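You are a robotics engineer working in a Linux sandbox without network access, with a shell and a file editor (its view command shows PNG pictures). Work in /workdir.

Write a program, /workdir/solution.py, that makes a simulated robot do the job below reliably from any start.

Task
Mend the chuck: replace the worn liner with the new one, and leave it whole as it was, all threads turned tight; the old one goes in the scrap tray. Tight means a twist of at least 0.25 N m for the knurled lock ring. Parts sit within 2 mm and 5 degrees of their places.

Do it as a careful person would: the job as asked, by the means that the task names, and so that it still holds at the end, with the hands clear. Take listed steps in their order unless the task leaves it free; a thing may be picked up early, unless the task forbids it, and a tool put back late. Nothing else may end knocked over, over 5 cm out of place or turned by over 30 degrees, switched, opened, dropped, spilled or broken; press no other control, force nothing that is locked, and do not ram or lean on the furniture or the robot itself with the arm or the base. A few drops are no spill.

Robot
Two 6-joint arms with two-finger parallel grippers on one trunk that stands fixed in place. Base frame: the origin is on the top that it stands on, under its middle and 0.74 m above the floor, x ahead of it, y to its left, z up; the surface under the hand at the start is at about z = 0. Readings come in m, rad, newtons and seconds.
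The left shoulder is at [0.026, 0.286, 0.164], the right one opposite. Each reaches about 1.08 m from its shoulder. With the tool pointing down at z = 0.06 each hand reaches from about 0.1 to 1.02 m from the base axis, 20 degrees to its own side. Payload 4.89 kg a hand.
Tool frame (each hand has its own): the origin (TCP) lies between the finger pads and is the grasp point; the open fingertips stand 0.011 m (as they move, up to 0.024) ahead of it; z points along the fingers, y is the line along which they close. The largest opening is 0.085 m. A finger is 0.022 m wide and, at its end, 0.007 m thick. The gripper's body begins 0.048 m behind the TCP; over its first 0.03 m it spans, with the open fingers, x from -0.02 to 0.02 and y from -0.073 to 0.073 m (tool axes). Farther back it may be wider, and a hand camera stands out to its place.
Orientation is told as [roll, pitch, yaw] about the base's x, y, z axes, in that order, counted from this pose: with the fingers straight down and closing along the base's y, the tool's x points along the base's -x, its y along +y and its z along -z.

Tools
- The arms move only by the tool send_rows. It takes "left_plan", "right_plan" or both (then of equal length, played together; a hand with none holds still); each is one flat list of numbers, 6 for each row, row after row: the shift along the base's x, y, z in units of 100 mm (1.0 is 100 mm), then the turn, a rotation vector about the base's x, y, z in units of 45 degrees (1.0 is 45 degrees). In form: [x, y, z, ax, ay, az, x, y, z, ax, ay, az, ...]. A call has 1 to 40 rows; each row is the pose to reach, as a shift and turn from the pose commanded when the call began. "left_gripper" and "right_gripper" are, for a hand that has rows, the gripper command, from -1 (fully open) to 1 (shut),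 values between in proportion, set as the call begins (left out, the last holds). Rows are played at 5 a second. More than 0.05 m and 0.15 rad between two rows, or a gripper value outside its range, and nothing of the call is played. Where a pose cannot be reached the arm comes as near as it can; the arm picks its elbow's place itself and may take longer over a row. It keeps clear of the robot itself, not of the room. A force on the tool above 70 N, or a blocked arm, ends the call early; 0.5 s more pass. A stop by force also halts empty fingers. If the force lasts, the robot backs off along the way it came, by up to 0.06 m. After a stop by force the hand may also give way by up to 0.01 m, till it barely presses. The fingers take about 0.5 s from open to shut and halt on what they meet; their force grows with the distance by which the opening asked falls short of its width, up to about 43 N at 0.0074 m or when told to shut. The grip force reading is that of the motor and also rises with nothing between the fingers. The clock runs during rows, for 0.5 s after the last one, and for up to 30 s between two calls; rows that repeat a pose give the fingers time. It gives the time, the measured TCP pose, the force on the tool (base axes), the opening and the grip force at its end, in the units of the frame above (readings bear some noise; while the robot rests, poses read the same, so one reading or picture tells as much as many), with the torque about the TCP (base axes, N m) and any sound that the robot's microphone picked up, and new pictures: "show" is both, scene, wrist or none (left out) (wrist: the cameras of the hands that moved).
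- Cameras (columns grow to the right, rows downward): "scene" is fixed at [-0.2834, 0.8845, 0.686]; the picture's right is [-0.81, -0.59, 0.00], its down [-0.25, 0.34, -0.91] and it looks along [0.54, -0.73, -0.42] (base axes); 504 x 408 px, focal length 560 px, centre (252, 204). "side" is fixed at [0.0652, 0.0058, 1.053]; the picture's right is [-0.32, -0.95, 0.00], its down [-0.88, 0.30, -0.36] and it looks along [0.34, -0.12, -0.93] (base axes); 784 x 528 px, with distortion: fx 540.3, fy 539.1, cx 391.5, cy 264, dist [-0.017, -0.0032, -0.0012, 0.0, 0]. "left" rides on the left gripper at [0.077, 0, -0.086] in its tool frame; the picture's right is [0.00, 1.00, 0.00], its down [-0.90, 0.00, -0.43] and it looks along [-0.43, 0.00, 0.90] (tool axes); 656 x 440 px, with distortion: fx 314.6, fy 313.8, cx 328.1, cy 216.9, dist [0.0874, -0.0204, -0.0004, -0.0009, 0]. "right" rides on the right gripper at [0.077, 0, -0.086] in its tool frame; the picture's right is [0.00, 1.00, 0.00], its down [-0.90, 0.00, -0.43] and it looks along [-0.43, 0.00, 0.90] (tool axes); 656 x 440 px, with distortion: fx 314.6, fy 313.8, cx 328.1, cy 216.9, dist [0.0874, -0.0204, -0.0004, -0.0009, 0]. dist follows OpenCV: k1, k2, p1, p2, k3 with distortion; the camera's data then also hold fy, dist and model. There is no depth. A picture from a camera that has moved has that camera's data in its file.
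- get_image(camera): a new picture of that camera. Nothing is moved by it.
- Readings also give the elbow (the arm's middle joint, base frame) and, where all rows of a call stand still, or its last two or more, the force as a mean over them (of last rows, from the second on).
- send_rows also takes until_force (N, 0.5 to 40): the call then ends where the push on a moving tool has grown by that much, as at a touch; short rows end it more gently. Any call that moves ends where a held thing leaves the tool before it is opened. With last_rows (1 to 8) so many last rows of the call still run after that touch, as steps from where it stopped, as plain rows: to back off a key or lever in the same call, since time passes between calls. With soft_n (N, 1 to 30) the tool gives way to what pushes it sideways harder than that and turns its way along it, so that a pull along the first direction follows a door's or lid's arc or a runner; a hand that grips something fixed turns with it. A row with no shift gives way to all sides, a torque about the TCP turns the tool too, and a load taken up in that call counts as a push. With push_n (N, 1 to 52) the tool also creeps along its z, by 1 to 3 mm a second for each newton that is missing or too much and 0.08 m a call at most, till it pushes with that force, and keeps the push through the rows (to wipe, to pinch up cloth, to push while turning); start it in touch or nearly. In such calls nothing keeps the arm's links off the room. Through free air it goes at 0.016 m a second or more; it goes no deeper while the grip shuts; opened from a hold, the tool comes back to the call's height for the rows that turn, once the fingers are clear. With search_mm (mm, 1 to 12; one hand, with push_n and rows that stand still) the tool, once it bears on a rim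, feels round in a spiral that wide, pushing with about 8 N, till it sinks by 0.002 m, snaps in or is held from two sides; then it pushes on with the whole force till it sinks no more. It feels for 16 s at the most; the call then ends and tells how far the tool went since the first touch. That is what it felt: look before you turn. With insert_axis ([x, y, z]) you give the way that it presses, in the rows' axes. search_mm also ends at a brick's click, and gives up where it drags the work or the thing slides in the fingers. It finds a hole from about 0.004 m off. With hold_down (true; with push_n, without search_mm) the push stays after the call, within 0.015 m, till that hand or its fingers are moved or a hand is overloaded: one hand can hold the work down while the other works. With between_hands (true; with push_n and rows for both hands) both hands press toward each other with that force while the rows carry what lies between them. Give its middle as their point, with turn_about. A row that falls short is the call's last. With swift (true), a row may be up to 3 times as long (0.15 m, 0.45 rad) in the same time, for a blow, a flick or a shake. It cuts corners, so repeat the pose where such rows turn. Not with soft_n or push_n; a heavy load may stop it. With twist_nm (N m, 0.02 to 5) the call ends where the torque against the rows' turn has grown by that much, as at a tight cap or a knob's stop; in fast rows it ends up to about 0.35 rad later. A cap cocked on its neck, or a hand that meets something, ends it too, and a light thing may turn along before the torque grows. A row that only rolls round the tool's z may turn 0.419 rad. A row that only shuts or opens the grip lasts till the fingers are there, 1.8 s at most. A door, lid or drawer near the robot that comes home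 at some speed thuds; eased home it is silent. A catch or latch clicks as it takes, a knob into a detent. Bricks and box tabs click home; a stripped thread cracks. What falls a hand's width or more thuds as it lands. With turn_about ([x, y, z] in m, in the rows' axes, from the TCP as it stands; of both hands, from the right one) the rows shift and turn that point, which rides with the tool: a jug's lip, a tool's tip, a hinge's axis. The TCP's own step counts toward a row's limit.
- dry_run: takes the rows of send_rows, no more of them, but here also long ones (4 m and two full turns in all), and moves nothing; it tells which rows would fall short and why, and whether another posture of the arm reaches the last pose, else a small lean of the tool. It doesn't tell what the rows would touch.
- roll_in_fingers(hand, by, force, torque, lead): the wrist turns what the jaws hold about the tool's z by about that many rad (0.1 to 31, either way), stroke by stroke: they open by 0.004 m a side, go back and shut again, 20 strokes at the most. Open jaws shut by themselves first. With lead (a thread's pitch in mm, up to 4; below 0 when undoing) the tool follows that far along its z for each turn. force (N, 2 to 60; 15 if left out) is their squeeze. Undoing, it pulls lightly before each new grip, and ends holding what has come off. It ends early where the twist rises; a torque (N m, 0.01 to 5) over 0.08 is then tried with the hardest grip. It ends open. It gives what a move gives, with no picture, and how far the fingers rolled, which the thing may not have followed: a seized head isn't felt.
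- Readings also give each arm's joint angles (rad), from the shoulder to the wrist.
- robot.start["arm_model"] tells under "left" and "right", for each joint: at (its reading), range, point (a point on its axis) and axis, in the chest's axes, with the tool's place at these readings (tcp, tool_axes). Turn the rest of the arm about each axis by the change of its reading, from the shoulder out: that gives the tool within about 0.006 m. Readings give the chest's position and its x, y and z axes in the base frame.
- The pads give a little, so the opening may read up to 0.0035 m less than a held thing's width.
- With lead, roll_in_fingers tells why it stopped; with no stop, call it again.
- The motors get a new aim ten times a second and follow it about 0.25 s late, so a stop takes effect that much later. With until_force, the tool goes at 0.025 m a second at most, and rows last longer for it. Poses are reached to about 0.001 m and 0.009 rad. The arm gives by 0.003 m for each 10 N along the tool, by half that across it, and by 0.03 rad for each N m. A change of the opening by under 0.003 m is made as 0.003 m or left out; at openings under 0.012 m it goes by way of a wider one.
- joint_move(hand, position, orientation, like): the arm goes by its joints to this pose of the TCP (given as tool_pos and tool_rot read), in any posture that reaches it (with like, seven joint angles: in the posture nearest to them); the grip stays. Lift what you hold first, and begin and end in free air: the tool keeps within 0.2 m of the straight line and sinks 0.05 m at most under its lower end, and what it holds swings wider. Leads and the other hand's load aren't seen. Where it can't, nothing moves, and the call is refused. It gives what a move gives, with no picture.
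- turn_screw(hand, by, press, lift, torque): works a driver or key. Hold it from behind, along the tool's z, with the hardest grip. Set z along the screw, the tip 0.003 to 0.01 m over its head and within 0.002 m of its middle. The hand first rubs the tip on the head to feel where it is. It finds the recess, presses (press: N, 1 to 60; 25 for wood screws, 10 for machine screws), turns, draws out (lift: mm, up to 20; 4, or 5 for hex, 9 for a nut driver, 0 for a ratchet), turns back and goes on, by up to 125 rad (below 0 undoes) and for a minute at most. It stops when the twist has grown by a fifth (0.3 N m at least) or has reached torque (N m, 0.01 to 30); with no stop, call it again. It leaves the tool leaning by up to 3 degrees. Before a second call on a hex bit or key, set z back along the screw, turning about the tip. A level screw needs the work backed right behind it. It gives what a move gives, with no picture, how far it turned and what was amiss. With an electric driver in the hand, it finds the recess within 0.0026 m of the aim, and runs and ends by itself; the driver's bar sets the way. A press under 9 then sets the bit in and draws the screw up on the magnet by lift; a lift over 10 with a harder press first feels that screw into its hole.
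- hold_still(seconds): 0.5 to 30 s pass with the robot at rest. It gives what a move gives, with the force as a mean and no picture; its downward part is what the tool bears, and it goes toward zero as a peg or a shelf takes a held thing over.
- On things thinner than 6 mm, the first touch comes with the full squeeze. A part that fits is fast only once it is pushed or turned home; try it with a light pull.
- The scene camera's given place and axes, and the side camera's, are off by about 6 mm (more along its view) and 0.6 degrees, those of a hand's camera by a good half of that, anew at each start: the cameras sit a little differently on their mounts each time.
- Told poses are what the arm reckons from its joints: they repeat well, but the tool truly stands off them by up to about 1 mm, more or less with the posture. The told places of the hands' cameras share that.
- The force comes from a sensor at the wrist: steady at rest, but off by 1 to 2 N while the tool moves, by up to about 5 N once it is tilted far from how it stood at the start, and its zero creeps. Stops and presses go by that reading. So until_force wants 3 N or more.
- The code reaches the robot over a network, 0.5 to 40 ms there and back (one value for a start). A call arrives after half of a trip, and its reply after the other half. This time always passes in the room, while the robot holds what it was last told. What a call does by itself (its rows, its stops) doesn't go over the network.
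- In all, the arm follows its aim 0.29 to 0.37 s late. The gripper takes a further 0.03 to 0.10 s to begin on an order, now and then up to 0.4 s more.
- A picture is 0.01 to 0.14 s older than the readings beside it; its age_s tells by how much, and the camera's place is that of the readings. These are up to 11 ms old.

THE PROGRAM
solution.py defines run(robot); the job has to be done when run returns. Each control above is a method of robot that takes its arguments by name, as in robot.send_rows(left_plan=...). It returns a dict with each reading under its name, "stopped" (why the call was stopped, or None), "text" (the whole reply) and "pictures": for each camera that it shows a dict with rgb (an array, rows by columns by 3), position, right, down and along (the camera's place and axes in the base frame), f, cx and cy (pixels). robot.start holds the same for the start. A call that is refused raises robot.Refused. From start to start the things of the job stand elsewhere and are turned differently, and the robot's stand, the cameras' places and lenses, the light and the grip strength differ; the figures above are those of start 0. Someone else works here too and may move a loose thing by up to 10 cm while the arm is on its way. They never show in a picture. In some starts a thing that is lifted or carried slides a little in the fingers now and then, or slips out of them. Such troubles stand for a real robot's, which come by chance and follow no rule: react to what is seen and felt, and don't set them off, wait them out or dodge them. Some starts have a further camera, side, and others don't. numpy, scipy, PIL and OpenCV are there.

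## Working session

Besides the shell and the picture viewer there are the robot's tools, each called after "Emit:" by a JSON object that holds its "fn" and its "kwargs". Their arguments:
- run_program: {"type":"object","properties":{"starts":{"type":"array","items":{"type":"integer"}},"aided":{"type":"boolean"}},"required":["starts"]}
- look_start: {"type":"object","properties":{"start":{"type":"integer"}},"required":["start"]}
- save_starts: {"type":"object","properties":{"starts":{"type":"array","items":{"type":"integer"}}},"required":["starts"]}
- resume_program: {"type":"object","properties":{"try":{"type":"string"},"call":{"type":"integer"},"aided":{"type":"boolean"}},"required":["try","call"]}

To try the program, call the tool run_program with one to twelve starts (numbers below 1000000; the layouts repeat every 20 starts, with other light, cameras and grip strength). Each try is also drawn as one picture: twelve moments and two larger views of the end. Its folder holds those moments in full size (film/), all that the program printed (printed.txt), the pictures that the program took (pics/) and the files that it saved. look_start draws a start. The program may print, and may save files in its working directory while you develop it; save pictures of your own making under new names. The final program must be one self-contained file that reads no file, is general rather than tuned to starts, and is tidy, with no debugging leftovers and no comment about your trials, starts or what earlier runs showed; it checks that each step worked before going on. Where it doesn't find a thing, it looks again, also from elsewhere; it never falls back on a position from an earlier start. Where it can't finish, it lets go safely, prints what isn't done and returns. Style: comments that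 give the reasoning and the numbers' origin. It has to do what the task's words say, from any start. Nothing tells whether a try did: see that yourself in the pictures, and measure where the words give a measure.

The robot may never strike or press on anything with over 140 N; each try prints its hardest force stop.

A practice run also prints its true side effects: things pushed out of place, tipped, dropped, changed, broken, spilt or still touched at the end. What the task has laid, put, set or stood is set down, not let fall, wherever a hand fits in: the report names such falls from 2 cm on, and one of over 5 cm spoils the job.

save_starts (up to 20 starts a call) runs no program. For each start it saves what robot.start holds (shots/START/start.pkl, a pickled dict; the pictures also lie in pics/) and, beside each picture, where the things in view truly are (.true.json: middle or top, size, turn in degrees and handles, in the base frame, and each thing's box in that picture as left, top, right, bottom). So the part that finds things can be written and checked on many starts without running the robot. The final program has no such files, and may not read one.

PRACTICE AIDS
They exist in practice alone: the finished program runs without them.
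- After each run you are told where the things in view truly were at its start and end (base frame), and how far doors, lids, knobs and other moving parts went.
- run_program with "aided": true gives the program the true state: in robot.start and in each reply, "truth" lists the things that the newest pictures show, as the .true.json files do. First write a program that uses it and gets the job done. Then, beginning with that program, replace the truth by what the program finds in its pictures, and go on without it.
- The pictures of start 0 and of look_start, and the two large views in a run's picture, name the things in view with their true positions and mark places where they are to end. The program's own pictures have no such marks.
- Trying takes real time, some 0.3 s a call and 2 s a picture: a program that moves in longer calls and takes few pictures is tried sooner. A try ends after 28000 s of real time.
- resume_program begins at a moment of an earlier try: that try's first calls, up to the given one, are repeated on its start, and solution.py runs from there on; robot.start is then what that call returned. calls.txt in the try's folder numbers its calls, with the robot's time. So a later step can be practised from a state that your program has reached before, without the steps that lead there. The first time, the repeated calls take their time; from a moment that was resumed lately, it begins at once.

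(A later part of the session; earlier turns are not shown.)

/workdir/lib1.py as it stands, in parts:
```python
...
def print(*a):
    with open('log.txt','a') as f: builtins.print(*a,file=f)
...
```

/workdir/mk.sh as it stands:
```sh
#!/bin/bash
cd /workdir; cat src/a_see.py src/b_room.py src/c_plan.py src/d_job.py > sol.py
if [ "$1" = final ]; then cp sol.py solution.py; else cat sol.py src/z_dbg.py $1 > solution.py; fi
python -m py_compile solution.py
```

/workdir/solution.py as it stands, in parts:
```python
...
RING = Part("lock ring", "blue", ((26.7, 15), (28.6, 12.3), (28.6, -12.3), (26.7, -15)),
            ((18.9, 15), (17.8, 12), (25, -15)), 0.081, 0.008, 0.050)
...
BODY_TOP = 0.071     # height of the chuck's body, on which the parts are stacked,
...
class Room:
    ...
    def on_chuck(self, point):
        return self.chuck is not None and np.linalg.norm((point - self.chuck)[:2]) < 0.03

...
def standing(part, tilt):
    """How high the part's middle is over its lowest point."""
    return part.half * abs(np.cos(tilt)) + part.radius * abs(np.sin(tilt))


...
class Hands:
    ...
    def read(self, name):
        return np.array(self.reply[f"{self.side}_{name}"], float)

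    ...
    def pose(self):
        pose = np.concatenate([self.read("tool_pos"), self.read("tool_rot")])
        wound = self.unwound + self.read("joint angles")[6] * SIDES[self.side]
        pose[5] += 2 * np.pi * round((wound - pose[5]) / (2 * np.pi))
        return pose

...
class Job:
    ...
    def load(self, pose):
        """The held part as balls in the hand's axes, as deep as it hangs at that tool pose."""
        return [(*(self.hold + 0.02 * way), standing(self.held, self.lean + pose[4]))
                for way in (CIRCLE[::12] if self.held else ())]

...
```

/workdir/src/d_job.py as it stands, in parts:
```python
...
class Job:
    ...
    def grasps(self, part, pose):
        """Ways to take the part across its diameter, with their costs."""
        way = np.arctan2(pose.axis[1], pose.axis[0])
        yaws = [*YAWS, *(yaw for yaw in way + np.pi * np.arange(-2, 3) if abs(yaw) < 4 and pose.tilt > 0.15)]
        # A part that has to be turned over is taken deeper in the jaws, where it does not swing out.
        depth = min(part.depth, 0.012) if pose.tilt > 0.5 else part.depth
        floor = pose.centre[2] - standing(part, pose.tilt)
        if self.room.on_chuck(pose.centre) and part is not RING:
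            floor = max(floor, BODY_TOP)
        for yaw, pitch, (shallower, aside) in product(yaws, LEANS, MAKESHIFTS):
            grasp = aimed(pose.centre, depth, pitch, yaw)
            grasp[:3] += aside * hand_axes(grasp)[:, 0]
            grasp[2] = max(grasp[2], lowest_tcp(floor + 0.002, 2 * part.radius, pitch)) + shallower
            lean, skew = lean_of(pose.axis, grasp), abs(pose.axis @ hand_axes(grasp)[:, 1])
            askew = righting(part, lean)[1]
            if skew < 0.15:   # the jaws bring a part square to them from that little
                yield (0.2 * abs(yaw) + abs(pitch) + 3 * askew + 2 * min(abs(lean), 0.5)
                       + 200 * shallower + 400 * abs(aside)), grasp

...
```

Emit:
{"fn": "resume_program", "kwargs": {"try": "077_start72", "call": 188}}

```text
start 72: the program ran to its end; ended at 887 s after 346 calls; force stops 1, the hardest at 70 N; side effects: none; picture: runs/082_start72/film.png
truly, at the start (base frame, m): new liner middle [0.369, 0.276, 0.012], turned -147.0 degrees; brass collar middle [0.36, 0.1, 0.079], turned -90.0 degrees; knurled lock ring middle [0.36, 0.1, 0.075], turned -90.0 degrees; worn liner middle [0.36, 0.1, 0.07], turned -90.0 degrees; scrap tray top [0.309, -0.119, 0.004], turned -94.0 degrees; leaflet middle [0.599, 0.105, 0.133], turned -97.0 degrees; lotion bottle middle [0.67, -0.37, 0.072], turned -110.0 degrees; scrap tray middle [0.309, -0.119, 0.018], turned -94.0 degrees; lotion bottle middle [0.71, -0.445, 0.072], turned -96.0 degrees
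truly, at the end (base frame, m): new liner middle [0.36, 0.1, 0.069], turned -147.0 degrees; brass collar middle [0.36, 0.099, 0.078], turned -90.0 degrees; knurled lock ring middle [0.36, 0.1, 0.074], turned -52.0 degrees; worn liner middle [0.309, -0.119, 0.016], turned -90.0 degrees; scrap tray top [0.309, -0.119, 0.004], turned -94.0 degrees; lotion bottle middle [0.64, -0.5, 0.072], turned -82.0 degrees; lotion bottle middle [0.67, -0.37, 0.072], turned -110.0 degrees
rise False [ 0.2282  0.0353  0.0592  0.      1.105  -1.602 ]
Done
```

```bash
cd /workdir; python an.py 082; grep -n "screw\|rolled\|< roll\|< run_down\|force on the tool" runs/082_start72/log.txt | cut -c1-230 | tail -40
```

```text
===== runs/082_start72 rise False [ 0.2282  0.0353  0.0592  0.      1.105  -1.602 ] | Done
   283.2 #4 move left [ 0.2207 0.0351 0.0651 0. 1.105 -1.602 ] -> [ 0.2282 0.0353 0.0592 0. 1.105 -1.602 ] F [0.5 2.3 0.5] False
   358.6 #53 < lies_right False
   479.1 #143 fit [shot43] worn liner ([ 0.3085 -0.1192 0.0149] tilt 5.6 m 0.45) line 0.00 cover 0.00
   555.1 #203 < lift False
   seq: <> <> #19 lock #80 collar <> #119 worn #151 new <> #189 collar #238 lock <> #338 worn | dry fails 1
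59: 349.6 #44          move left [0.4507 0.375  0.0279 0.     1.1    0.4   ] -> [ 0.4505  0.3752  0.0323 -0.002   1.098   0.402 ] F [ 0.7 -2.3  0.2] False stopped in row 2 (left hand): the force on the tool changed by as much as w
110: 383.3 #71          move left [0.444  0.3724 0.014  0.     1.09   0.4   ] -> [0.4438 0.3727 0.0187 0.     1.089  0.403 ] F [ 0.1 -3.1  0. ] False stopped in row 2 (left hand): the force on the tool changed by as much as was as
177: 425.7 #104          move left [0.3207 0.3813 0.0193 0.     0.     0.    ] -> [0.3211 0.3811 0.0232 0.     0.     0.    ] F [ 0.7  0.1 -0.1] False stopped in row 2 (left hand): the force on the tool changed by as much as was a
255: 479.1 #142          move right [ 0.3078 -0.1192  0.0396  0.      0.      0.    ] -> [ 0.3082 -0.1189  0.0427  0.002   0.004   0.005 ] F [ 1.2 -0.5  1.3] False stopped in row 2 (right hand): the force on the tool changed by as
324: 527.5 #178          move left [0.3601 0.0995 0.0895 0.     0.     0.    ] -> [0.3603 0.0995 0.0987 0.     0.     0.    ] F [ 0.5  0.1 -1.5] False stopped in row 1 (left hand): the force on the tool changed by as much as was a
328: 530.0 #181          move left [0.3616 0.0995 0.0895 0.     0.     0.    ] -> [0.3609 0.0998 0.095  0.     0.     0.    ] F [ 0.9  0.3 -1.5] False stopped in row 2 (left hand): the force on the tool changed by as much as was a
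418: 585.5 #229          move left [0.3611 0.0996 0.0891 0.     0.     0.    ] -> [0.3605 0.0994 0.0933 0.     0.     0.    ] F [ 0.4 -0.2 -0.4] False stopped in row 2 (left hand): the force on the tool changed by as much as was a
485: 625.2 #263          move left [0.3598 0.0996 0.0842 0.     0.     0.    ] -> [ 0.3604  0.0998  0.0887  0.003  -0.004   0.    ] F [0.1 0.3 0.4] False stopped in row 2 (left hand): the force on the tool changed by as much as wa
516: 642.4 #279      rolled 18.85 7 [0.3604, 0.0998, 0.0829] [0.0, -0.002, 3.135] None
517: 710.1 #279    < roll  
519: 713.2 #283      rolled 1.047 2 [0.359, 0.0999, 0.0833] [0.0, -0.012, -0.155] None
520: 738.1 #283    < roll the twist at the wrist rose to the torque asked for 
540: 766.7 #298    screw 3.00 T -0.06 [ 0.3602  0.0999  0.0845  0.      0.005  -0.211 ] grip 38.1 F [ 3.2  3.8 -1. ]  
541: 786.1 #304    screw -5.40 T -0.32 [ 0.3596  0.0995  0.0818  0.      0.005  -2.705 ] grip 36.8 F [0.2 0.1 0.3] stopped in row 38 (left hand): the torque grew by the amount asked; the commande 
542: 786.1 #304  < run_down False 
544: 798.9 #310    screw 3.00 T 0.01 [ 0.3598  0.0999  0.0844  0.001   0.007  -0.213 ] grip 38.6 F [3.2 7.4 0.8]  
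545: 812.4 #314    screw -5.40 T -0.36 [ 0.3601  0.0997  0.0817  0.002  -0.005  -0.688 ] grip 39.6 F [ 4.7 -2.1 -0.8] stopped in row 24 (left hand): the torque grew by the amount asked; the commande 
546: 812.4 #314  < run_down True 
548: 817.7 #319    rolled 0.122 2 [0.3601, 0.0998, 0.0832] [0.0, 0.009, -0.731] None
549: 830.7 #319  < roll the twist at the wrist rose to the torque asked for 
555: 838.5 #324      rolled 0.0 2 [0.3599, 0.1, 0.082] [0.004, -0.003, -0.086] None
556: 851.1 #324    < roll the twist at the wrist rose to the torque asked for 
```

View /workdir/runs/082_start72/film.png

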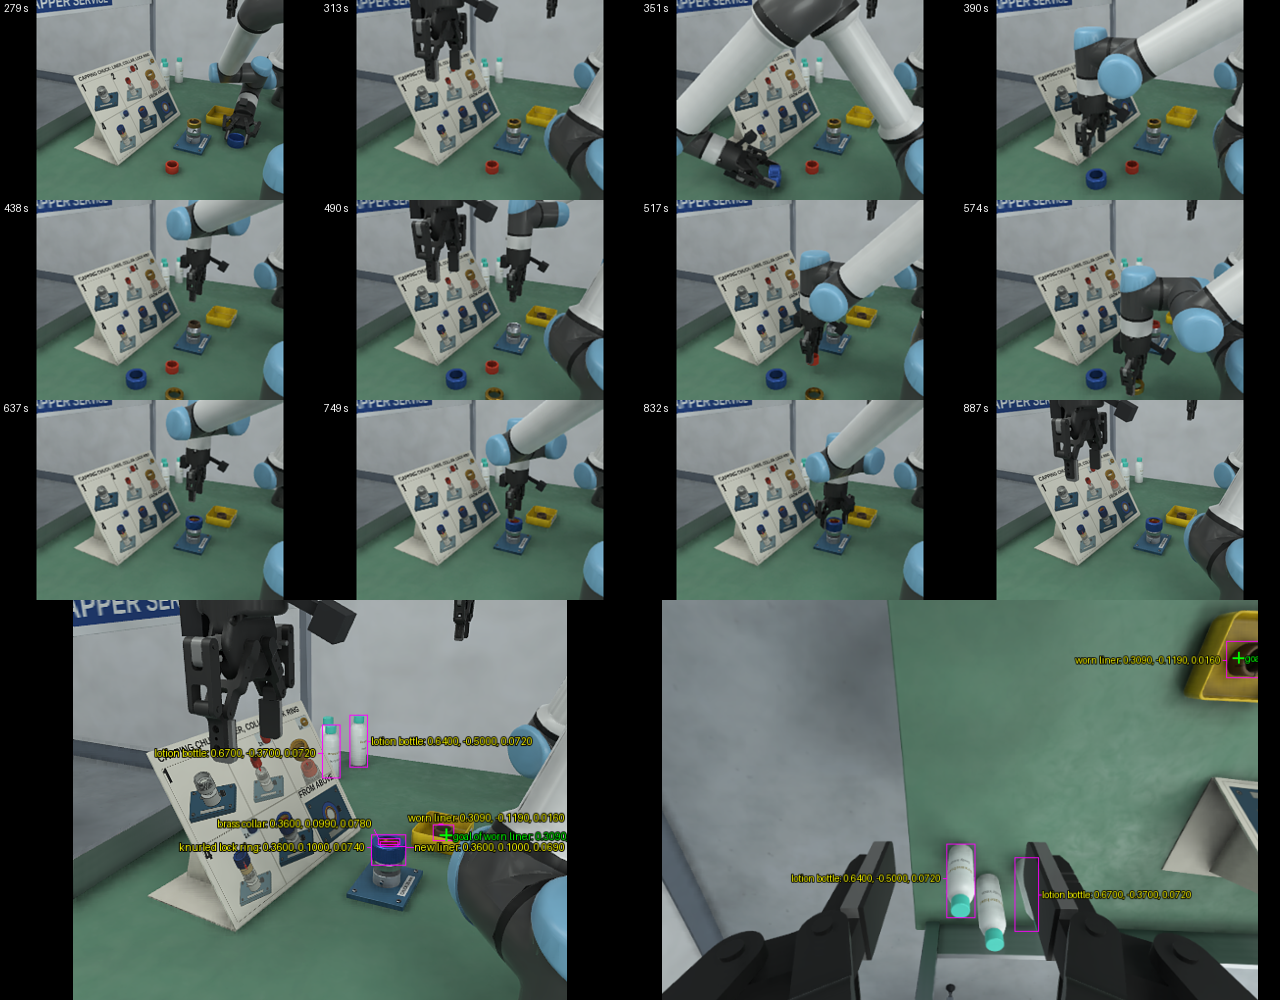

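```bash
cd /workdir; sed -n 335,385p runs/082_start72/log.txt | cut -c1-250; grep -n "70 N\|above\|overload\|limit" runs/082_start72/log.txt | grep -v go_above | cut -c1-250; awk 'NR>185 && NR<215' runs/082_start72/calls.txt | tr '\n' ';'
```

```text
 533.1 #183      > inspect new liner [0.3606 0.0993 0.0746] [0.2608 0.     0.9654]
 533.1 #183        > go_above [0.3606 0.0993 0.0746]
 533.1 #183          > choose
 533.1 #184          < choose [0.3606 0.0993 0.1846 0.     0.     0.    ] 
 535.1 #185        < go_above True 
 535.1 #186        tray shot54 Pose([ 0.31   -0.1169  0.    ] tilt 0.0 m 0.49)
 535.1 #186        > choose
 535.1 #187        < choose [0.3609 0.1691 0.1844 0.     0.     0.    ] 
 537.2 #189        fit [shot54,shot55] new liner Pose([0.3593 0.0989 0.0704] tilt 5.1 m 0.76) line 0.00 cover 0.00 
 537.2 #189      < inspect Pose([0.3593 0.0989 0.0704] tilt 5.1 m 0.76) 
 537.2 #189    < locate Pose([0.3593 0.0989 0.0704] tilt 5.1 m 0.76) 
 537.2 #189    > lies_right new liner Pose([0.3593 0.0989 0.0704] tilt 5.1 m 0.76) on the chuck
 537.2 #189    < lies_right True 
 537.2 #189  < bring None 
 537.2 #189  > bring collar on the chuck
 537.2 #189    > locate collar
 537.2 #189      > inspect collar [0.3205 0.3786 0.0078] [0.0003 0.0041 1.    ]
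 537.2 #189        > go_above [0.3205 0.3786 0.0078]
 540.0 #190          > choose
 540.0 #191          < choose [0.3205 0.3786 0.1178 0.     0.     0.    ] 
 543.4 #192        < go_above True 
 543.4 #193        > choose
 543.4 #194        < choose [0.3202 0.4495 0.1179 0.     0.     0.    ] 
 545.4 #196        fit [shot56,shot57] collar Pose([0.3215 0.3798 0.005 ] tilt 0.7 m 0.84) line 0.00 cover 0.00 
 545.4 #196      < inspect Pose([0.3215 0.3798 0.005 ] tilt 0.7 m 0.84) 
 545.4 #196    < locate Pose([0.3215 0.3798 0.005 ] tilt 0.7 m 0.84) 
 545.4 #196    > lies_right collar Pose([0.3215 0.3798 0.005 ] tilt 0.7 m 0.84) on the chuck
 545.4 #196    < lies_right False 
 545.4 #196    > pick collar Pose([0.3215 0.3798 0.005 ] tilt 0.7 m 0.84)
 547.8 #197      > choose
 547.8 #198      < choose [0.3215 0.3798 0.0206 0.     0.     0.    ] 
 551.4 #199      > still_there collar Pose([0.3215 0.3798 0.005 ] tilt 0.7 m 0.84)
 551.4 #200        fit [shot58] collar Pose([0.3209 0.3798 0.0064] tilt 0.6 m 0.79) line 0.00 cover 0.00 
 551.4 #200      < still_there True 
 554.2 #201      move left [0.3215 0.3798 0.0206 0.     0.     0.    ] -> [0.3219 0.3799 0.02   0.     0.     0.    ] F [ 0.7  0.3 -0.8] True  
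 554.2 #201      > still_there collar Pose([0.3215 0.3798 0.005 ] tilt 0.7 m 0.84)
 554.2 #202        fit [shot59] collar Pose([0.3205 0.3801 0.0067] tilt 0.3 m 0.86) line 0.00 cover 0.00 
 554.2 #202      < still_there True 
 555.1 #203      > lift collar Pose([0.3215 0.3798 0.005 ] tilt 0.7 m 0.84)
 555.1 #203      < lift False 
 557.6 #205    < pick None 
 557.6 #205    > locate collar
 557.6 #205      > inspect collar [0.3215 0.3798 0.005 ] [-0.0119  0.0046  0.9999]
 557.6 #205        > go_above [0.3215 0.3798 0.005 ]
 557.6 #205          > choose
 557.6 #206          < choose [0.3215 0.3798 0.115  0.     0.     0.    ] 
 559.6 #207        < go_above True 
 559.6 #208        > choose
 559.6 #209        < choose [0.3217 0.4497 0.1152 0.     0.     0.    ] 
 561.5 #211        fit [shot60,shot61] collar Pose([0.3214 0.3793 0.0066] tilt 0.3 m 0.84) line 0.00 cover 0.00 
 561.5 #211      < inspect Pose([0.3214 0.3793 0.0066] tilt 0.3 m 0.84) 
186 279.0 s send_rows;187 279.0 s get_image;188 280.8 s send_rows;189 282.1 s send_rows;190 282.1 s dry_run;191 282.1 s dry_run;192 283.2 s send_rows;193 288.3 s send_rows;194 291.8 s send_rows;195 291.8 s get_image;196 294.7 s send_rows;197 294.7 s get_image;198 297.4 s send_rows;199 297.5 s get_image;200 301.2 s send_rows;201 304.0 s send_rows;202 304.1 s get_image;203 307.0 s send_rows;204 307.0 s get_image;205 309.7 s send_rows;206 309.7 s get_image;207 313.4 s send_rows;208 318.4 s send_rows;209 318.5 s dry_run;210 321.0 s send_rows;211 321.0 s get_image;212 321.1 s dry_run;213 323.0 s send_rows;214 323.0 s get_image;
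```

```bash
cd /workdir; python - <<'E'
p='src/d_job.py'
s=open(p).read()
old='''        floor = pose.centre[2] - standing(part, pose.tilt)
        if self.room.on_chuck(pose.centre) and part is not RING:
            floor = max(floor, BODY_TOP)
'''
new='''        # The fingertips stay above what it stands on, even where the fit has sunk it a little into that.
        ground = BODY_TOP if self.room.on_chuck(pose.centre) and part is not RING else 0
        floor = max(pose.centre[2] - standing(part, pose.tilt), ground)
'''
assert old in s
s=s.replace(old,new)
open(p,'w').write(s)
E
./mk.sh final; awk 'length>120' solution.py; diff final_v1.py solution.py
```

```text
505a506
> TOUCH = 4   # the data sheet wants 3 N or more for a touch
596a598,599
>             if "would meet" in self.reply["text"] and not self.can_rise(self.pose):
>                 self.edge_away()
600a604,617
>     def can_rise(self, pose):
>         return self.reaches(self.steps([pose, raised(pose, 0.1)], 0.005, 0.13))
> 
>     def edge_away(self):
>         """Every way begins by rising, so a wrist that is caught under the bulge of a shoulder has to come out first.
> 
>         It takes the shortest side step that will do, and half as much again, since a move is not exact.
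>         """
>         for size, way in product((0.005, 0.01, 0.02), CIRCLE[::6]):
>             shift = np.concatenate([size * way, np.zeros(3)])
>             if self.can_rise(self.pose + shift):
>                 self.reply = self.robot.send_rows(**self.plan([self.pose + 1.5 * shift] * 2), until_force=TOUCH)
>                 return
> 
649d665
< TOUCH = 4              # the data sheet wants 3 N or more for a touch
765c781,782
<             path = self.hands.steps(self.route(way_in(pose)) + [pose, raised(pose, 0.08)], 0.08, 0.3)
---
>             way_out = [raised(pose, height) for height in np.linspace(0, 0.08, 5)]
>             path = self.hands.steps(self.route(way_in(pose)) + way_out, 0.08, 0.3)
951,953c968,970
<         floor = pose.centre[2] - standing(part, pose.tilt)
<         if self.room.on_chuck(pose.centre) and part is not RING:
<             floor = max(floor, BODY_TOP)
---
>         # The fingertips stay above what it stands on, even where the fit has sunk it a little into that.
>         ground = BODY_TOP if self.room.on_chuck(pose.centre) and part is not RING else 0
>         floor = max(pose.centre[2] - standing(part, pose.tilt), ground)
```

Emit:
{"fn": "run_program", "kwargs": {"starts": [84,85,86,87,88,89,90,91,92,93,94,95]}}

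```text
start 84: the program ran to its end; ended at 789 s after 429 calls; force stops 0; side effects: none; picture: runs/083_start84/film.png
truly, at the start (base frame, m): new liner middle [0.207, 0.248, 0.012], turned -124.0 degrees; brass collar middle [0.36, 0.1, 0.079], turned -90.0 degrees; knurled lock ring middle [0.36, 0.1, 0.075], turned -90.0 degrees; worn liner middle [0.36, 0.1, 0.07], turned -90.0 degrees; scrap tray top [0.314, -0.072, 0.004], turned -101.0 degrees; leaflet middle [0.616, 0.148, 0.133], turned -108.0 degrees; scrap tray middle [0.314, -0.072, 0.018], turned -101.0 degrees; lotion bottle middle [0.67, -0.37, 0.072], turned -110.0 degrees
truly, at the end (base frame, m): new liner middle [0.36, 0.1, 0.069], turned -123.0 degrees; brass collar middle [0.36, 0.1, 0.078], turned -142.0 degrees; knurled lock ring middle [0.36, 0.1, 0.074], turned 79.0 degrees; worn liner middle [0.314, -0.068, 0.016], turned -95.0 degrees; scrap tray top [0.314, -0.072, 0.004], turned -101.0 degrees; lotion bottle middle [0.64, -0.5, 0.072], turned -82.0 degrees; lotion bottle middle [0.67, -0.37, 0.072], turned -110.0 degrees
Done: the new liner is in, the lock ring is tight and the worn liner lies in the scrap tray.

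start 85: the program ran to its end; ended at 805 s after 451 calls; force stops 0; side effects: none; picture: runs/083_start85/film.png
truly, at the start (base frame, m): new liner middle [-0.004, 0.194, 0.012], turned 65.0 degrees; brass collar middle [0.21, 0.0, 0.079], turned -90.0 degrees; knurled lock ring middle [0.21, 0.0, 0.075], turned -90.0 degrees; worn liner middle [0.21, 0.0, 0.07], turned -90.0 degrees; scrap tray top [0.193, -0.197, 0.004], turned -61.0 degrees; leaflet middle [0.451, 0.051, 0.133], turned -96.0 degrees; lotion bottle middle [0.52, -0.47, 0.072], turned -110.0 degrees; lotion bottle middle [0.56, -0.545, 0.072], turned -96.0 degrees; scrap tray middle [0.193, -0.197, 0.018], turned -61.0 degrees
truly, at the end (base frame, m): new liner middle [0.21, 0.0, 0.069], turned 156.0 degrees; brass collar middle [0.21, 0.0, 0.078], turned -92.0 degrees; knurled lock ring middle [0.21, 0.0, 0.074], turned 72.0 degrees; worn liner middle [0.191, -0.197, 0.016], turned -90.0 degrees; scrap tray top [0.193, -0.197, 0.004], turned -61.0 degrees; lotion bottle middle [0.52, -0.47, 0.072], turned -110.0 degrees; lotion bottle middle [0.49, -0.6, 0.072], turned -82.0 degrees; lotion bottle middle [0.56, -0.545, 0.072], turned -96.0 degrees
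Done: the new liner is in, the lock ring is tight and the worn liner lies in the scrap tray.

start 86: the program ran to its end; ended at 672 s after 315 calls; force stops 1, the hardest at 70 N; side effects: none; picture: runs/083_start86/film.png
truly, at the start (base frame, m): new liner middle [0.399, 0.313, 0.012], turned -147.0 degrees; brass collar middle [0.36, 0.1, 0.079], turned -90.0 degrees; knurled lock ring middle [0.36, 0.1, 0.075], turned -90.0 degrees; worn liner middle [0.36, 0.1, 0.07], turned -90.0 degrees; scrap tray top [0.235, 0.092, 0.004], turned -83.0 degrees; leaflet middle [0.576, 0.032, 0.133], turned -87.0 degrees; scrap tray middle [0.235, 0.092, 0.018], turned -83.0 degrees
truly, at the end (base frame, m): new liner middle [0.36, 0.1, 0.069], turned -147.0 degrees; brass collar middle [0.36, 0.1, 0.078], turned -90.0 degrees; knurled lock ring middle [0.36, 0.1, 0.074], turned 82.0 degrees; worn liner middle [0.235, 0.092, 0.016], turned -90.0 degrees; scrap tray top [0.235, 0.092, 0.004], turned -83.0 degrees; lotion bottle middle [0.64, -0.5, 0.072], turned -82.0 degrees; lotion bottle middle [0.67, -0.37, 0.072], turned -110.0 degrees
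Done: the new liner is in, the lock ring is tight and the worn liner lies in the scrap tray.

start 87: the program ran to its end; ended at 446 s after 256 calls; force stops 0; side effects: ck collar on the floor; picture: runs/083_start87/film.png
truly, at the start (base frame, m): new liner middle [0.061, 0.149, 0.012], turned -114.0 degrees; brass collar middle [0.26, 0.1, 0.079], turned -90.0 degrees; knurled lock ring middle [0.26, 0.1, 0.075], turned -90.0 degrees; worn liner middle [0.26, 0.1, 0.07], turned -90.0 degrees; scrap tray top [0.165, -0.064, 0.004], turned -67.0 degrees; leaflet middle [0.57, 0.065, 0.133], turned -90.0 degrees; scrap tray middle [0.165, -0.064, 0.018], turned -67.0 degrees
truly, at the end (base frame, m): new liner middle [0.26, 0.1, 0.07], turned -114.0 degrees; brass collar middle [0.005, -0.582, -0.732], turned -136.0 degrees; knurled lock ring middle [0.314, -0.055, 0.015], turned -90.0 degrees; worn liner middle [0.164, -0.064, 0.016], turned -90.0 degrees; scrap tray top [0.165, -0.064, 0.004], turned -67.0 degrees; lotion bottle middle [0.54, -0.5, 0.072], turned -82.0 degrees; lotion bottle middle [0.57, -0.37, 0.072], turned -110.0 degrees; lotion bottle middle [0.61, -0.445, 0.072], turned -96.0 degrees
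Stopped: I cannot find the collar. Not done: put it together with the new liner; tighten the lock ring; see that the worn liner is still in the scrap tray.

start 88: the program ran to its end; ended at 709 s after 330 calls; force stops 0; side effects: none; picture: runs/083_start88/film.png
truly, at the start (base frame, m): new liner middle [0.228, 0.148, 0.012], turned 76.0 degrees; brass collar middle [0.31, 0.05, 0.079], turned -90.0 degrees; knurled lock ring middle [0.31, 0.05, 0.075], turned -90.0 degrees; worn liner middle [0.31, 0.05, 0.07], turned -90.0 degrees; scrap tray top [0.368, -0.158, 0.004], turned -111.0 degrees; leaflet middle [0.604, -0.043, 0.133], turned -91.0 degrees; scrap tray middle [0.368, -0.158, 0.018], turned -111.0 degrees; lotion bottle middle [0.62, -0.42, 0.072], turned -110.0 degrees; lotion bottle middle [0.66, -0.495, 0.072], turned -96.0 degrees; lotion bottle middle [0.59, -0.55, 0.072], turned -82.0 degrees
truly, at the end (base frame, m): new liner middle [0.31, 0.05, 0.07], turned 78.0 degrees; brass collar middle [0.31, 0.049, 0.078], turned -91.0 degrees; knurled lock ring middle [0.31, 0.05, 0.074], turned 80.0 degrees; worn liner middle [0.366, -0.157, 0.016], turned -90.0 degrees; scrap tray top [0.368, -0.158, 0.004], turned -111.0 degrees; lotion bottle middle [0.59, -0.55, 0.072], turned -82.0 degrees; lotion bottle middle [0.62, -0.42, 0.072], turned -110.0 degrees; lotion bottle middle [0.66, -0.495, 0.072], turned -96.0 degrees
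Done: the new liner is in, the lock ring is tight and the worn liner lies in the scrap tray.

start 89: the program ran to its end; ended at 678 s after 327 calls; force stops 0; side effects: none; picture: runs/083_start89/film.png
truly, at the start (base frame, m): new liner middle [0.251, 0.179, 0.012], turned -165.0 degrees; brass collar middle [0.36, 0.1, 0.079], turned -90.0 degrees; knurled lock ring middle [0.36, 0.1, 0.075], turned -90.0 degrees; worn liner middle [0.36, 0.1, 0.07], turned -90.0 degrees; scrap tray top [0.423, -0.126, 0.004], turned -81.0 degrees; leaflet middle [0.558, 0.17, 0.133], turned -89.0 degrees; scrap tray middle [0.423, -0.126, 0.018], turned -81.0 degrees; lotion bottle middle [0.67, -0.37, 0.072], turned -110.0 degrees
truly, at the end (base frame, m): new liner middle [0.36, 0.1, 0.069], turned -167.0 degrees; brass collar middle [0.36, 0.1, 0.078], turned -90.0 degrees; knurled lock ring middle [0.36, 0.1, 0.074], turned 78.0 degrees; worn liner middle [0.422, -0.122, 0.016], turned -90.0 degrees; scrap tray top [0.423, -0.126, 0.004], turned -81.0 degrees; lotion bottle middle [0.64, -0.5, 0.072], turned -82.0 degrees; lotion bottle middle [0.67, -0.37, 0.072], turned -110.0 degrees
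Done: the new liner is in, the lock ring is tight and the worn liner lies in the scrap tray.

start 90: the program ran to its end; ended at 737 s after 350 calls; force stops 0; side effects: none; picture: runs/083_start90/film.png
truly, at the start (base frame, m): new liner middle [0.168, -0.015, 0.012], turned -168.0 degrees; brass collar middle [0.31, 0.1, 0.079], turned -90.0 degrees; knurled lock ring middle [0.31, 0.1, 0.075], turned -90.0 degrees; worn liner middle [0.31, 0.1, 0.07], turned -90.0 degrees; scrap tray top [0.273, -0.07, 0.004], turned -74.0 degrees; leaflet middle [0.537, 0.029, 0.133], turned -77.0 degrees; lotion bottle middle [0.62, -0.37, 0.072], turned -110.0 degrees; scrap tray middle [0.273, -0.07, 0.018], turned -74.0 degrees; lotion bottle middle [0.66, -0.445, 0.072], turned -96.0 degrees
truly, at the end (base frame, m): new liner middle [0.31, 0.1, 0.069], turned -167.0 degrees; brass collar middle [0.31, 0.099, 0.078], turned -87.0 degrees; knurled lock ring middle [0.31, 0.1, 0.074], turned 76.0 degrees; worn liner middle [0.272, -0.066, 0.016], turned -92.0 degrees; scrap tray top [0.273, -0.07, 0.004], turned -74.0 degrees; lotion bottle middle [0.59, -0.5, 0.072], turned -82.0 degrees; lotion bottle middle [0.62, -0.37, 0.072], turned -110.0 degrees; lotion bottle middle [0.66, -0.445, 0.072], turned -96.0 degrees
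Done: the new liner is in, the lock ring is tight and the worn liner lies in the scrap tray.

start 91: the program ran to its end; ended at 700 s after 376 calls; force stops 0; side effects: none; picture: runs/083_start91/film.png
truly, at the start (base frame, m): new liner middle [0.177, 0.261, 0.012], turned -139.0 degrees; brass collar middle [0.21, 0.1, 0.079], turned -90.0 degrees; knurled lock ring middle [0.21, 0.1, 0.075], turned -90.0 degrees; worn liner middle [0.21, 0.1, 0.07], turned -90.0 degrees; scrap tray top [0.131, -0.096, 0.004], turned -101.0 degrees; leaflet middle [0.4, -0.012, 0.133], turned -94.0 degrees
truly, at the end (base frame, m): new liner middle [0.21, 0.1, 0.069], turned -119.0 degrees; brass collar middle [0.21, 0.099, 0.078], turned -91.0 degrees; knurled lock ring middle [0.21, 0.1, 0.074], turned 80.0 degrees; worn liner middle [0.129, -0.096, 0.016], turned -90.0 degrees; scrap tray top [0.131, -0.096, 0.004], turned -101.0 degrees; lotion bottle middle [0.49, -0.5, 0.072], turned -82.0 degrees; lotion bottle middle [0.56, -0.445, 0.072], turned -96.0 degrees; lotion bottle middle [0.52, -0.37, 0.072], turned -110.0 degrees
Done: the new liner is in, the lock ring is tight and the worn liner lies in the scrap tray.

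start 92: the program ran to its end; ended at 695 s after 323 calls; force stops 0; side effects: none; picture: runs/083_start92/film.png
truly, at the start (base frame, m): new liner middle [0.369, 0.276, 0.012], turned -147.0 degrees; brass collar middle [0.36, 0.1, 0.079], turned -90.0 degrees; knurled lock ring middle [0.36, 0.1, 0.075], turned -90.0 degrees; worn liner middle [0.36, 0.1, 0.07], turned -90.0 degrees; scrap tray top [0.309, -0.119, 0.004], turned -94.0 degrees; leaflet middle [0.599, 0.105, 0.133], turned -97.0 degrees; scrap tray middle [0.309, -0.119, 0.018], turned -94.0 degrees; lotion bottle middle [0.67, -0.37, 0.072], turned -110.0 degrees
truly, at the end (base frame, m): new liner middle [0.36, 0.1, 0.069], turned -146.0 degrees; brass collar middle [0.36, 0.1, 0.078], turned -89.0 degrees; knurled lock ring middle [0.36, 0.1, 0.074], turned 82.0 degrees; worn liner middle [0.308, -0.119, 0.016], turned -89.0 degrees; scrap tray top [0.309, -0.119, 0.004], turned -94.0 degrees; lotion bottle middle [0.64, -0.5, 0.072], turned -82.0 degrees; lotion bottle middle [0.67, -0.37, 0.072], turned -110.0 degrees
Done: the new liner is in, the lock ring is tight and the worn liner lies in the scrap tray.

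start 93: the program ran to its end; ended at 708 s after 379 calls; force stops 0; side effects: none; picture: runs/083_start93/film.png
truly, at the start (base frame, m): new liner middle [0.048, 0.179, 0.012], turned -163.0 degrees; brass collar middle [0.31, 0.1, 0.079], turned -90.0 degrees; knurled lock ring middle [0.31, 0.1, 0.075], turned -90.0 degrees; worn liner middle [0.31, 0.1, 0.07], turned -90.0 degrees; scrap tray top [0.181, -0.054, 0.004], turned -76.0 degrees; leaflet middle [0.624, 0.043, 0.133], turned -97.0 degrees; scrap tray middle [0.181, -0.054, 0.018], turned -76.0 degrees
truly, at the end (base frame, m): new liner middle [0.31, 0.1, 0.07], turned 173.0 degrees; brass collar middle [0.31, 0.1, 0.078], turned -90.0 degrees; knurled lock ring middle [0.31, 0.1, 0.075], turned 78.0 degrees; worn liner middle [0.181, -0.054, 0.016], turned -97.0 degrees; scrap tray top [0.181, -0.054, 0.004], turned -76.0 degrees; lotion bottle middle [0.59, -0.5, 0.072], turned -82.0 degrees; lotion bottle middle [0.62, -0.37, 0.072], turned -110.0 degrees; lotion bottle middle [0.66, -0.445, 0.072], turned -96.0 degrees
Done: the new liner is in, the lock ring is tight and the worn liner lies in the scrap tray.

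start 94: the program ran to its end; ended at 677 s after 312 calls; force stops 0; side effects: none; picture: runs/083_start94/film.png
truly, at the start (base frame, m): new liner middle [0.203, 0.2, 0.012], turned -35.0 degrees; brass collar middle [0.36, 0.1, 0.079], turned -90.0 degrees; knurled lock ring middle [0.36, 0.1, 0.075], turned -90.0 degrees; worn liner middle [0.36, 0.1, 0.07], turned -90.0 degrees; scrap tray top [0.295, -0.091, 0.004], turned -102.0 degrees; leaflet middle [0.57, 0.023, 0.133], turned -86.0 degrees; scrap tray middle [0.295, -0.091, 0.018], turned -102.0 degrees; lotion bottle middle [0.67, -0.37, 0.072], turned -110.0 degrees
truly, at the end (base frame, m): new liner middle [0.36, 0.1, 0.069], turned -34.0 degrees; brass collar middle [0.36, 0.1, 0.078], turned -91.0 degrees; knurled lock ring middle [0.36, 0.1, 0.074], turned 82.0 degrees; worn liner middle [0.294, -0.091, 0.016], turned -89.0 degrees; scrap tray top [0.295, -0.091, 0.004], turned -102.0 degrees; lotion bottle middle [0.64, -0.5, 0.072], turned -82.0 degrees; lotion bottle middle [0.67, -0.37, 0.072], turned -110.0 degrees
Done: the new liner is in, the lock ring is tight and the worn liner lies in the scrap tray.

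start 95: the program ran to its end; ended at 670 s after 320 calls; force stops 0; side effects: none; picture: runs/083_start95/film.png
truly, at the start (base frame, m): new liner middle [0.23, 0.191, 0.012], turned -163.0 degrees; brass collar middle [0.36, 0.05, 0.079], turned -90.0 degrees; knurled lock ring middle [0.36, 0.05, 0.075], turned -90.0 degrees; worn liner middle [0.36, 0.05, 0.07], turned -90.0 degrees; scrap tray top [0.271, -0.094, 0.004], turned -114.0 degrees; leaflet middle [0.598, 0.119, 0.133], turned -95.0 degrees; scrap tray middle [0.271, -0.094, 0.018], turned -114.0 degrees
truly, at the end (base frame, m): new liner middle [0.36, 0.05, 0.069], turned -164.0 degrees; brass collar middle [0.36, 0.05, 0.078], turned -91.0 degrees; knurled lock ring middle [0.36, 0.05, 0.074], turned 82.0 degrees; worn liner middle [0.27, -0.093, 0.016], turned -90.0 degrees; scrap tray top [0.271, -0.094, 0.004], turned -114.0 degrees; lotion bottle middle [0.64, -0.55, 0.072], turned -82.0 degrees; lotion bottle middle [0.67, -0.42, 0.072], turned -110.0 degrees
Done: the new liner is in, the lock ring is tight and the worn liner lies in the scrap tray.
```

```bash
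cd /workdir; cp solution.py final_v2.py; awk '$4!="dry_run"' runs/083_start87/calls.txt | sed -n 118,200p | tr '\n' ';' | fold -w 220; echo; python - <<'E'
import json,glob
for f in sorted(glob.glob('runs/083_start87/pics/*.json'))[45:75]:
    d=json.load(open(f)); print(f.split('/')[-1], d['position'], d['along'])
E
```

```text
134 294.4 s send_rows;135 296.7 s send_rows;136 296.7 s get_image;137 298.6 s send_rows;138 300.2 s send_rows;140 302.1 s send_rows;141 302.1 s get_image;143 304.1 s send_rows;144 304.2 s get_image;145 307.9 s send_rows;
147 311.0 s send_rows;148 311.0 s get_image;150 313.0 s send_rows;151 313.1 s get_image;152 315.4 s send_rows;154 319.2 s send_rows;155 319.2 s get_image;156 322.0 s send_rows;157 322.0 s get_image;158 323.6 s send_rows;
159 325.6 s send_rows;160 325.7 s get_image;162 329.6 s send_rows;163 329.6 s get_image;164 331.1 s send_rows;165 331.1 s get_image;166 332.5 s send_rows;167 333.6 s send_rows;168 334.7 s send_rows;169 336.7 s send_rows;
170 336.7 s get_image;171 338.1 s send_rows;172 339.3 s send_rows;173 340.8 s send_rows;174 342.2 s send_rows;176 344.2 s send_rows;177 344.3 s get_image;179 346.4 s send_rows;180 346.4 s get_image;181 349.2 s send_rows;
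183 352.1 s send_rows;184 352.1 s get_image;186 354.1 s send_rows;187 354.1 s get_image;188 356.5 s send_rows;190 360.2 s send_rows;191 360.3 s get_image;192 363.0 s send_rows;193 363.1 s get_image;194 364.6 s send_rows;
195 366.9 s send_rows;196 368.3 s send_rows;197 369.4 s send_rows;198 370.7 s send_rows;199 371.9 s send_rows;201 373.8 s send_rows;202 373.8 s get_image;204 375.8 s send_rows;205 375.8 s get_image;206 378.1 s send_rows;
208 381.9 s send_rows;209 381.9 s get_image;210 384.7 s send_rows;211 384.7 s get_image;212 386.3 s send_rows;213 388.3 s send_rows;214 388.4 s get_image;216 391.2 s send_rows;217 392.7 s send_rows;218 393.8 s send_rows;
220 395.6 s send_rows;221 395.6 s get_image;223 397.6 s send_rows;224 397.7 s get_image;225 400.2 s send_rows;226 403.5 s send_rows;227 403.5 s get_image;228 406.4 s send_rows;229 406.5 s get_image;230 409.2 s send_rows;
231 409.2 s get_image;232 411.8 s send_rows;233 411.8 s get_image;
157_left.json [0.088, -0.0649, 0.1292] [0.4303, 0.0068, -0.9027]
162_left.json [0.0884, -0.0653, 0.2116] [0.4305, 0.007, -0.9026]
165_left.json [0.0884, 0.0048, 0.2119] [0.4298, 0.0041, -0.9028]
170_left.json [-0.0159, 0.1478, 0.2075] [0.4302, 0.0012, -0.9027]
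173_left.json [-0.0152, 0.2173, 0.2078] [0.4301, 0.0014, -0.9028]
177_left.json [-0.0161, 0.1494, 0.1657] [0.4308, -0.0025, -0.9025]
179_left.json [-0.0147, 0.1481, 0.1195] [0.4305, -0.0029, -0.9025]
183_left.json [-0.0145, 0.1487, 0.1495] [0.4304, -0.0025, -0.9027]
186_left.json [0.1842, 0.0993, 0.2104] [0.4303, 0.004, -0.9027]
188_left.json [0.1839, 0.0981, 0.211] [0.4307, 0.0043, -0.9025]
193_left.json [0.1841, 0.0989, 0.1861] [0.4319, 0.0046, -0.9019]
201_left.json [0.1846, 0.1004, 0.2683] [0.4285, -0.003, -0.9035]
204_left.json [0.1846, 0.1694, 0.2683] [0.428, 0.0002, -0.9037]
208_left.json [0.3018, 0.2153, 0.2059] [0.4313, 0.0044, -0.9023]
211_left.json [0.3015, 0.2846, 0.2052] [0.4316, 0.004, -0.902]
215_left.json [0.3039, 0.2157, 0.1554] [0.4316, -0.0038, -0.902]
218_left.json [0.3034, 0.2157, 0.1099] [0.4357, 0.0018, -0.9001]
227_left.json [0.3041, 0.2154, 0.2042] [0.4288, 0.0006, -0.9034]
230_left.json [0.3037, 0.2852, 0.2043] [0.4288, 0.0005, -0.9034]
234_left.json [0.3053, 0.2265, 0.1554] [0.4334, -0.0013, -0.9012]
237_left.json [0.3057, 0.2275, 0.1096] [0.4336, -0.0011, -0.9011]
240_left.json [0.3062, 0.2271, 0.1407] [0.4286, 0.0035, -0.9035]
247_left.json [0.2261, 0.1439, 0.2046] [0.4312, 0.0012, -0.9023]
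250_left.json [0.2262, 0.2138, 0.2048] [0.4308, 0.0009, -0.9024]
253_left.json [0.252, 0.2496, 0.5047] [0.1466, -0.0, -0.9892]
256_left.json [0.3526, -0.0008, 0.5056] [0.1419, 0.0015, -0.9899]
258_left.json [0.1865, 0.0996, 0.4912] [0.0112, 0.0001, -0.9999]
260_left.json [0.2239, -0.0506, 0.4865] [0.4299, 0.0018, -0.9029]
262_left.json [0.4521, -0.0502, 0.5053] [0.1449, -0.0011, -0.9894]
264_left.json [0.4515, 0.2498, 0.5051] [0.148, 0.0001, -0.989]
```

View /workdir/runs/083_start87/film.png

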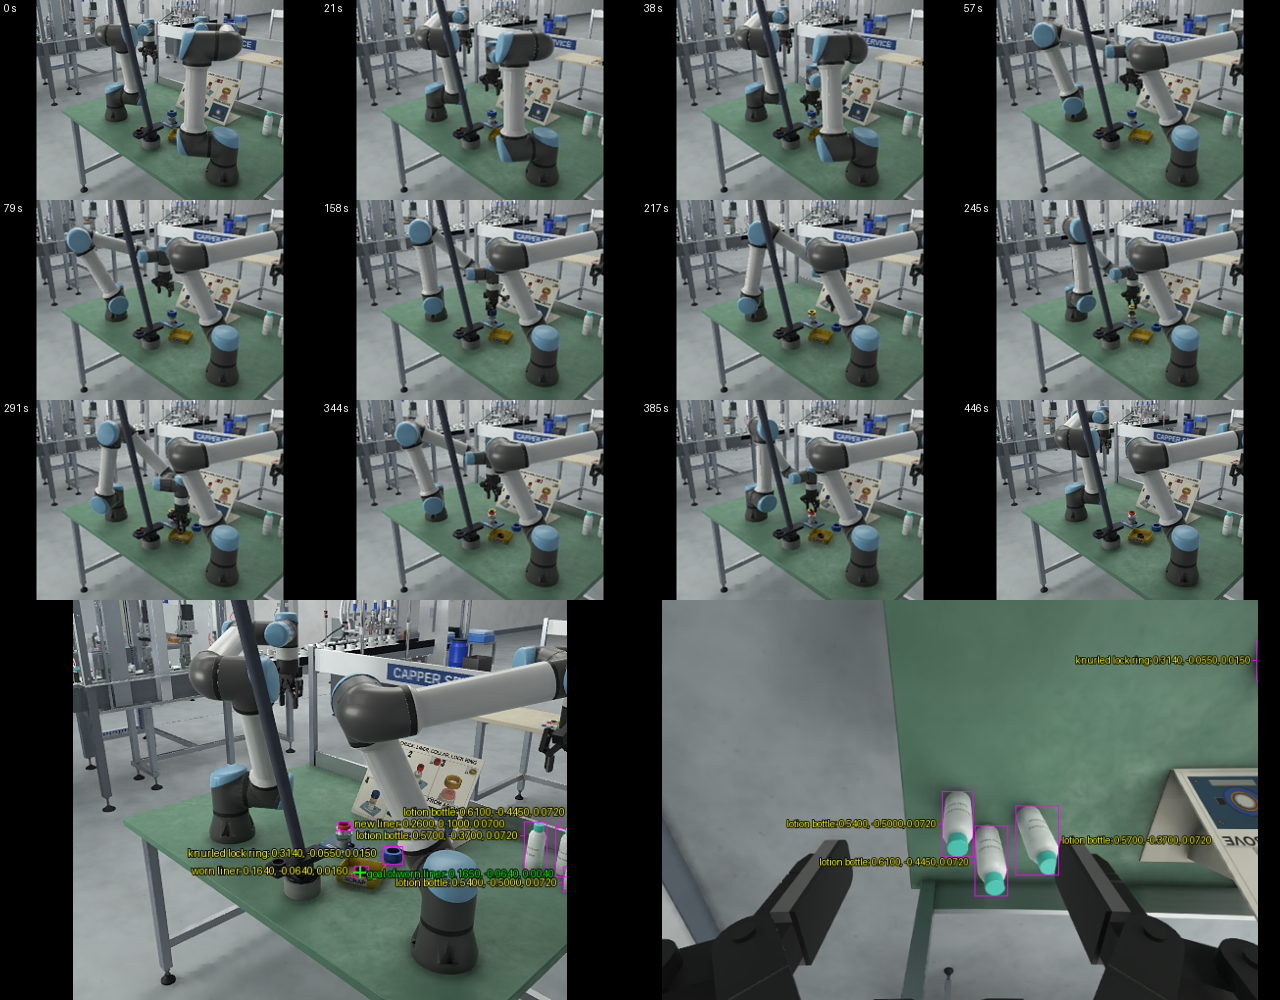

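```bash
cd /workdir; for s in 86 94; do echo == $s; awk '$4!="dry_run"{printf "%s:%s%.1f ", $1, substr($4,1,1), $2-t; t=$2} $4=="dry_run"{t=$2}' runs/083_start$s/calls.txt | sed 's/[0-9]*:g0\.[01]/g/g' | fold -w 220; echo; done; cat runs/083_start86/printed.txt
```

```text
== 86
1:s1.6 2:s2.5 3:s1.1 4:s4.4 5:s2.9 g 7:s3.0 g 9:s2.8 g 11:s4.0 g 13:s4.0 g 15:s7.2 g 17:s5.6 g 19:s2.6 20:s5.4 21:s2.9 g 23:s3.0 g 25:s2.8 g 27:s3.2 g 29:s3.9 g 31:s7.1 g 33:s5.6 g 36:s2.1 g 39:s1.9 g 41:s2.7 42:s2.2 43:
s2.7 44:s1.2 45:s1.1 46:s1.1 47:r71.1 48:s1.1 49:s1.1 50:s1.2 51:r32.9 52:s2.1 g 55:s4.8 g 57:s4.2 g 59:s1.4 60:s1.2 61:s2.2 g 63:s1.8 64:s1.7 66:s2.0 g 69:s1.9 g 72:s2.4 g 75:s2.0 g 77:s2.4 79:s2.1 g 81:s2.8 g 83:s1.8 8
4:s2.2 g 87:s3.1 g 89:s4.0 g 91:s1.5 92:s2.2 g 94:s1.8 95:s1.5 97:s1.9 g 100:s1.9 g 103:s2.3 g 105:s2.4 107:s1.7 g 110:s1.9 g 112:s2.5 114:s1.9 g 116:s2.8 g 118:s1.6 119:s2.1 g 122:s2.6 g 124:s3.4 g 126:s1.6 127:s2.3 g 1
29:s1.9 130:s1.7 132:s1.7 g 135:s1.9 g 137:s3.6 139:s3.0 g 142:s2.0 g 144:s2.4 146:s2.1 g 148:s2.8 g 150:s1.6 151:s2.1 g 154:s3.6 g 156:s1.5 g 158:s1.5 159:s1.1 160:s2.2 g 162:s1.8 163:s1.7 165:s1.9 g 168:s1.9 g 170:s2.8
 172:s2.8 g 175:s1.9 g 177:s2.5 179:s2.1 g 181:s2.8 g 183:s1.6 184:s2.1 g 187:s3.6 g 189:s1.5 g 191:s1.5 192:s1.1 193:s1.1 194:s2.3 g 196:s2.0 197:s1.5 199:s2.0 g 202:s2.0 g 204:s2.9 206:s2.5 g 209:s1.9 g 211:s2.6 213:s2
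.1 g 215:s2.8 g 217:s1.5 218:s2.2 g 221:s3.1 g 223:s1.5 g 225:s1.4 226:s1.2 227:s2.2 g 229:s1.9 230:s1.7 232:s2.0 g 235:s1.9 g 237:s3.0 g 239:s1.3 240:s2.0 241:s2.7 242:s1.1 243:r69.1 244:s1.1 245:s1.1 246:s1.1 247:r24.6
 248:s1.3 249:s1.3 251:s4.3 g 254:s2.0 g 256:s2.5 257:s2.2 258:s2.7 259:s1.4 260:s5.9 261:s1.5 262:s5.5 263:s2.0 264:s4.7 265:s1.1 266:s1.2 267:s1.5 268:s7.5 269:s1.5 270:s2.3 271:s1.2 272:s1.1 273:s2.2 274:s5.6 275:s1.9
 276:s4.7 277:s1.2 278:s1.1 279:s1.5 280:s5.5 281:s1.6 282:s1.5 283:s1.1 284:s1.2 285:s1.1 286:s1.1 287:s1.1 288:r8.9 289:s1.5 290:s3.2 291:s2.7 292:s1.1 293:s1.2 294:s1.1 295:r13.9 296:s1.3 297:s1.3 299:s2.5 g 302:s1.9 
g 304:s3.1 306:s2.4 g 309:s1.7 g 312:s1.9 g 314:s3.8 315:s4.4 
== 94
1:s1.5 2:s2.5 3:s1.1 4:s3.7 5:s2.8 g 7:s2.9 g 9:s2.8 g 11:s4.0 g 13:s3.9 g 15:s7.1 g 17:s5.5 g 19:s2.5 20:s5.5 21:s2.9 g 23:s2.9 g 25:s2.7 g 27:s3.0 g 29:s3.9 g 31:s7.1 g 33:s5.6 g 36:s2.1 g 39:s1.9 g 41:s2.7 42:s2.1 43:
s2.7 44:s1.1 45:r68.1 46:s1.1 47:r32.3 48:s2.1 g 51:s4.7 g 53:s4.1 g 55:s1.4 56:s2.2 g 58:s1.8 59:s1.6 61:s1.8 g 64:s1.9 g 66:s3.9 68:s1.6 g 71:s1.9 g 73:s2.4 75:s2.1 g 77:s2.8 g 79:s1.7 80:s2.1 g 83:s2.5 g 85:s4.1 g 87:
s1.4 88:s2.2 g 90:s1.7 91:s1.7 93:s1.9 g 96:s1.9 g 98:s3.4 100:s2.5 g 102:s2.6 104:s1.7 g 107:s1.8 g 109:s2.3 111:s1.9 g 113:s2.8 g 115:s1.6 116:s2.1 g 119:s3.1 g 121:s3.3 g 123:s1.4 124:s2.3 g 126:s1.8 127:s1.7 129:s1.6
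 g 132:s1.9 g 134:s3.6 136:s2.7 g 140:s1.9 g 142:s2.4 144:s2.0 g 146:s2.7 g 148:s1.5 149:s2.1 g 152:s3.3 g 154:s1.4 g 156:s1.5 157:s1.0 158:s1.1 159:s2.3 g 161:s1.8 162:s1.5 164:s1.6 g 167:s1.9 g 169:s2.8 171:s2.4 g 174:
s1.8 g 176:s2.5 178:s2.1 g 180:s2.8 g 182:s1.5 183:s2.1 g 186:s3.0 g 188:s1.4 g 190:s1.4 191:s1.1 192:s2.2 g 194:s1.8 195:s1.7 197:s1.9 g 200:s1.8 g 203:s2.3 g 206:s1.9 g 208:s2.7 210:s2.0 g 212:s2.7 g 214:s2.3 215:s2.1 
g 218:s3.1 g 220:s1.5 g 222:s1.5 223:s1.1 224:s1.0 225:s2.2 g 227:s1.9 228:s1.4 230:s1.9 g 233:s1.9 g 235:s3.0 g 237:s1.3 238:s1.9 239:s2.6 240:s1.1 241:r67.6 242:s1.1 243:s1.1 244:s1.0 245:r24.6 246:s1.3 247:s1.2 249:s3
.9 g 252:s1.9 g 254:s2.4 255:s2.1 256:s2.7 257:s1.3 258:s5.9 259:s1.0 260:s1.1 261:s1.5 262:s5.6 263:s2.4 264:s4.6 265:s1.1 266:s2.1 267:s7.8 268:s1.9 269:s2.1 270:s1.1 271:s1.0 272:s2.1 273:s5.5 274:s1.9 275:s4.7 276:s1
.1 277:s1.0 278:s1.5 279:s5.7 280:s1.4 281:s1.7 282:s1.1 283:s1.1 284:s1.0 285:s1.1 286:s1.1 287:r26.2 288:s1.3 289:s3.3 290:s2.6 291:s1.1 292:r15.4 293:s1.2 294:s1.3 296:s1.9 g 299:s1.9 g 301:s3.2 303:s2.7 g 306:s1.7 g 
309:s1.9 g 311:s3.6 312:s4.3 
Done: the new liner is in, the lock ring is tight and the worn liner lies in the scrap tray.
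```

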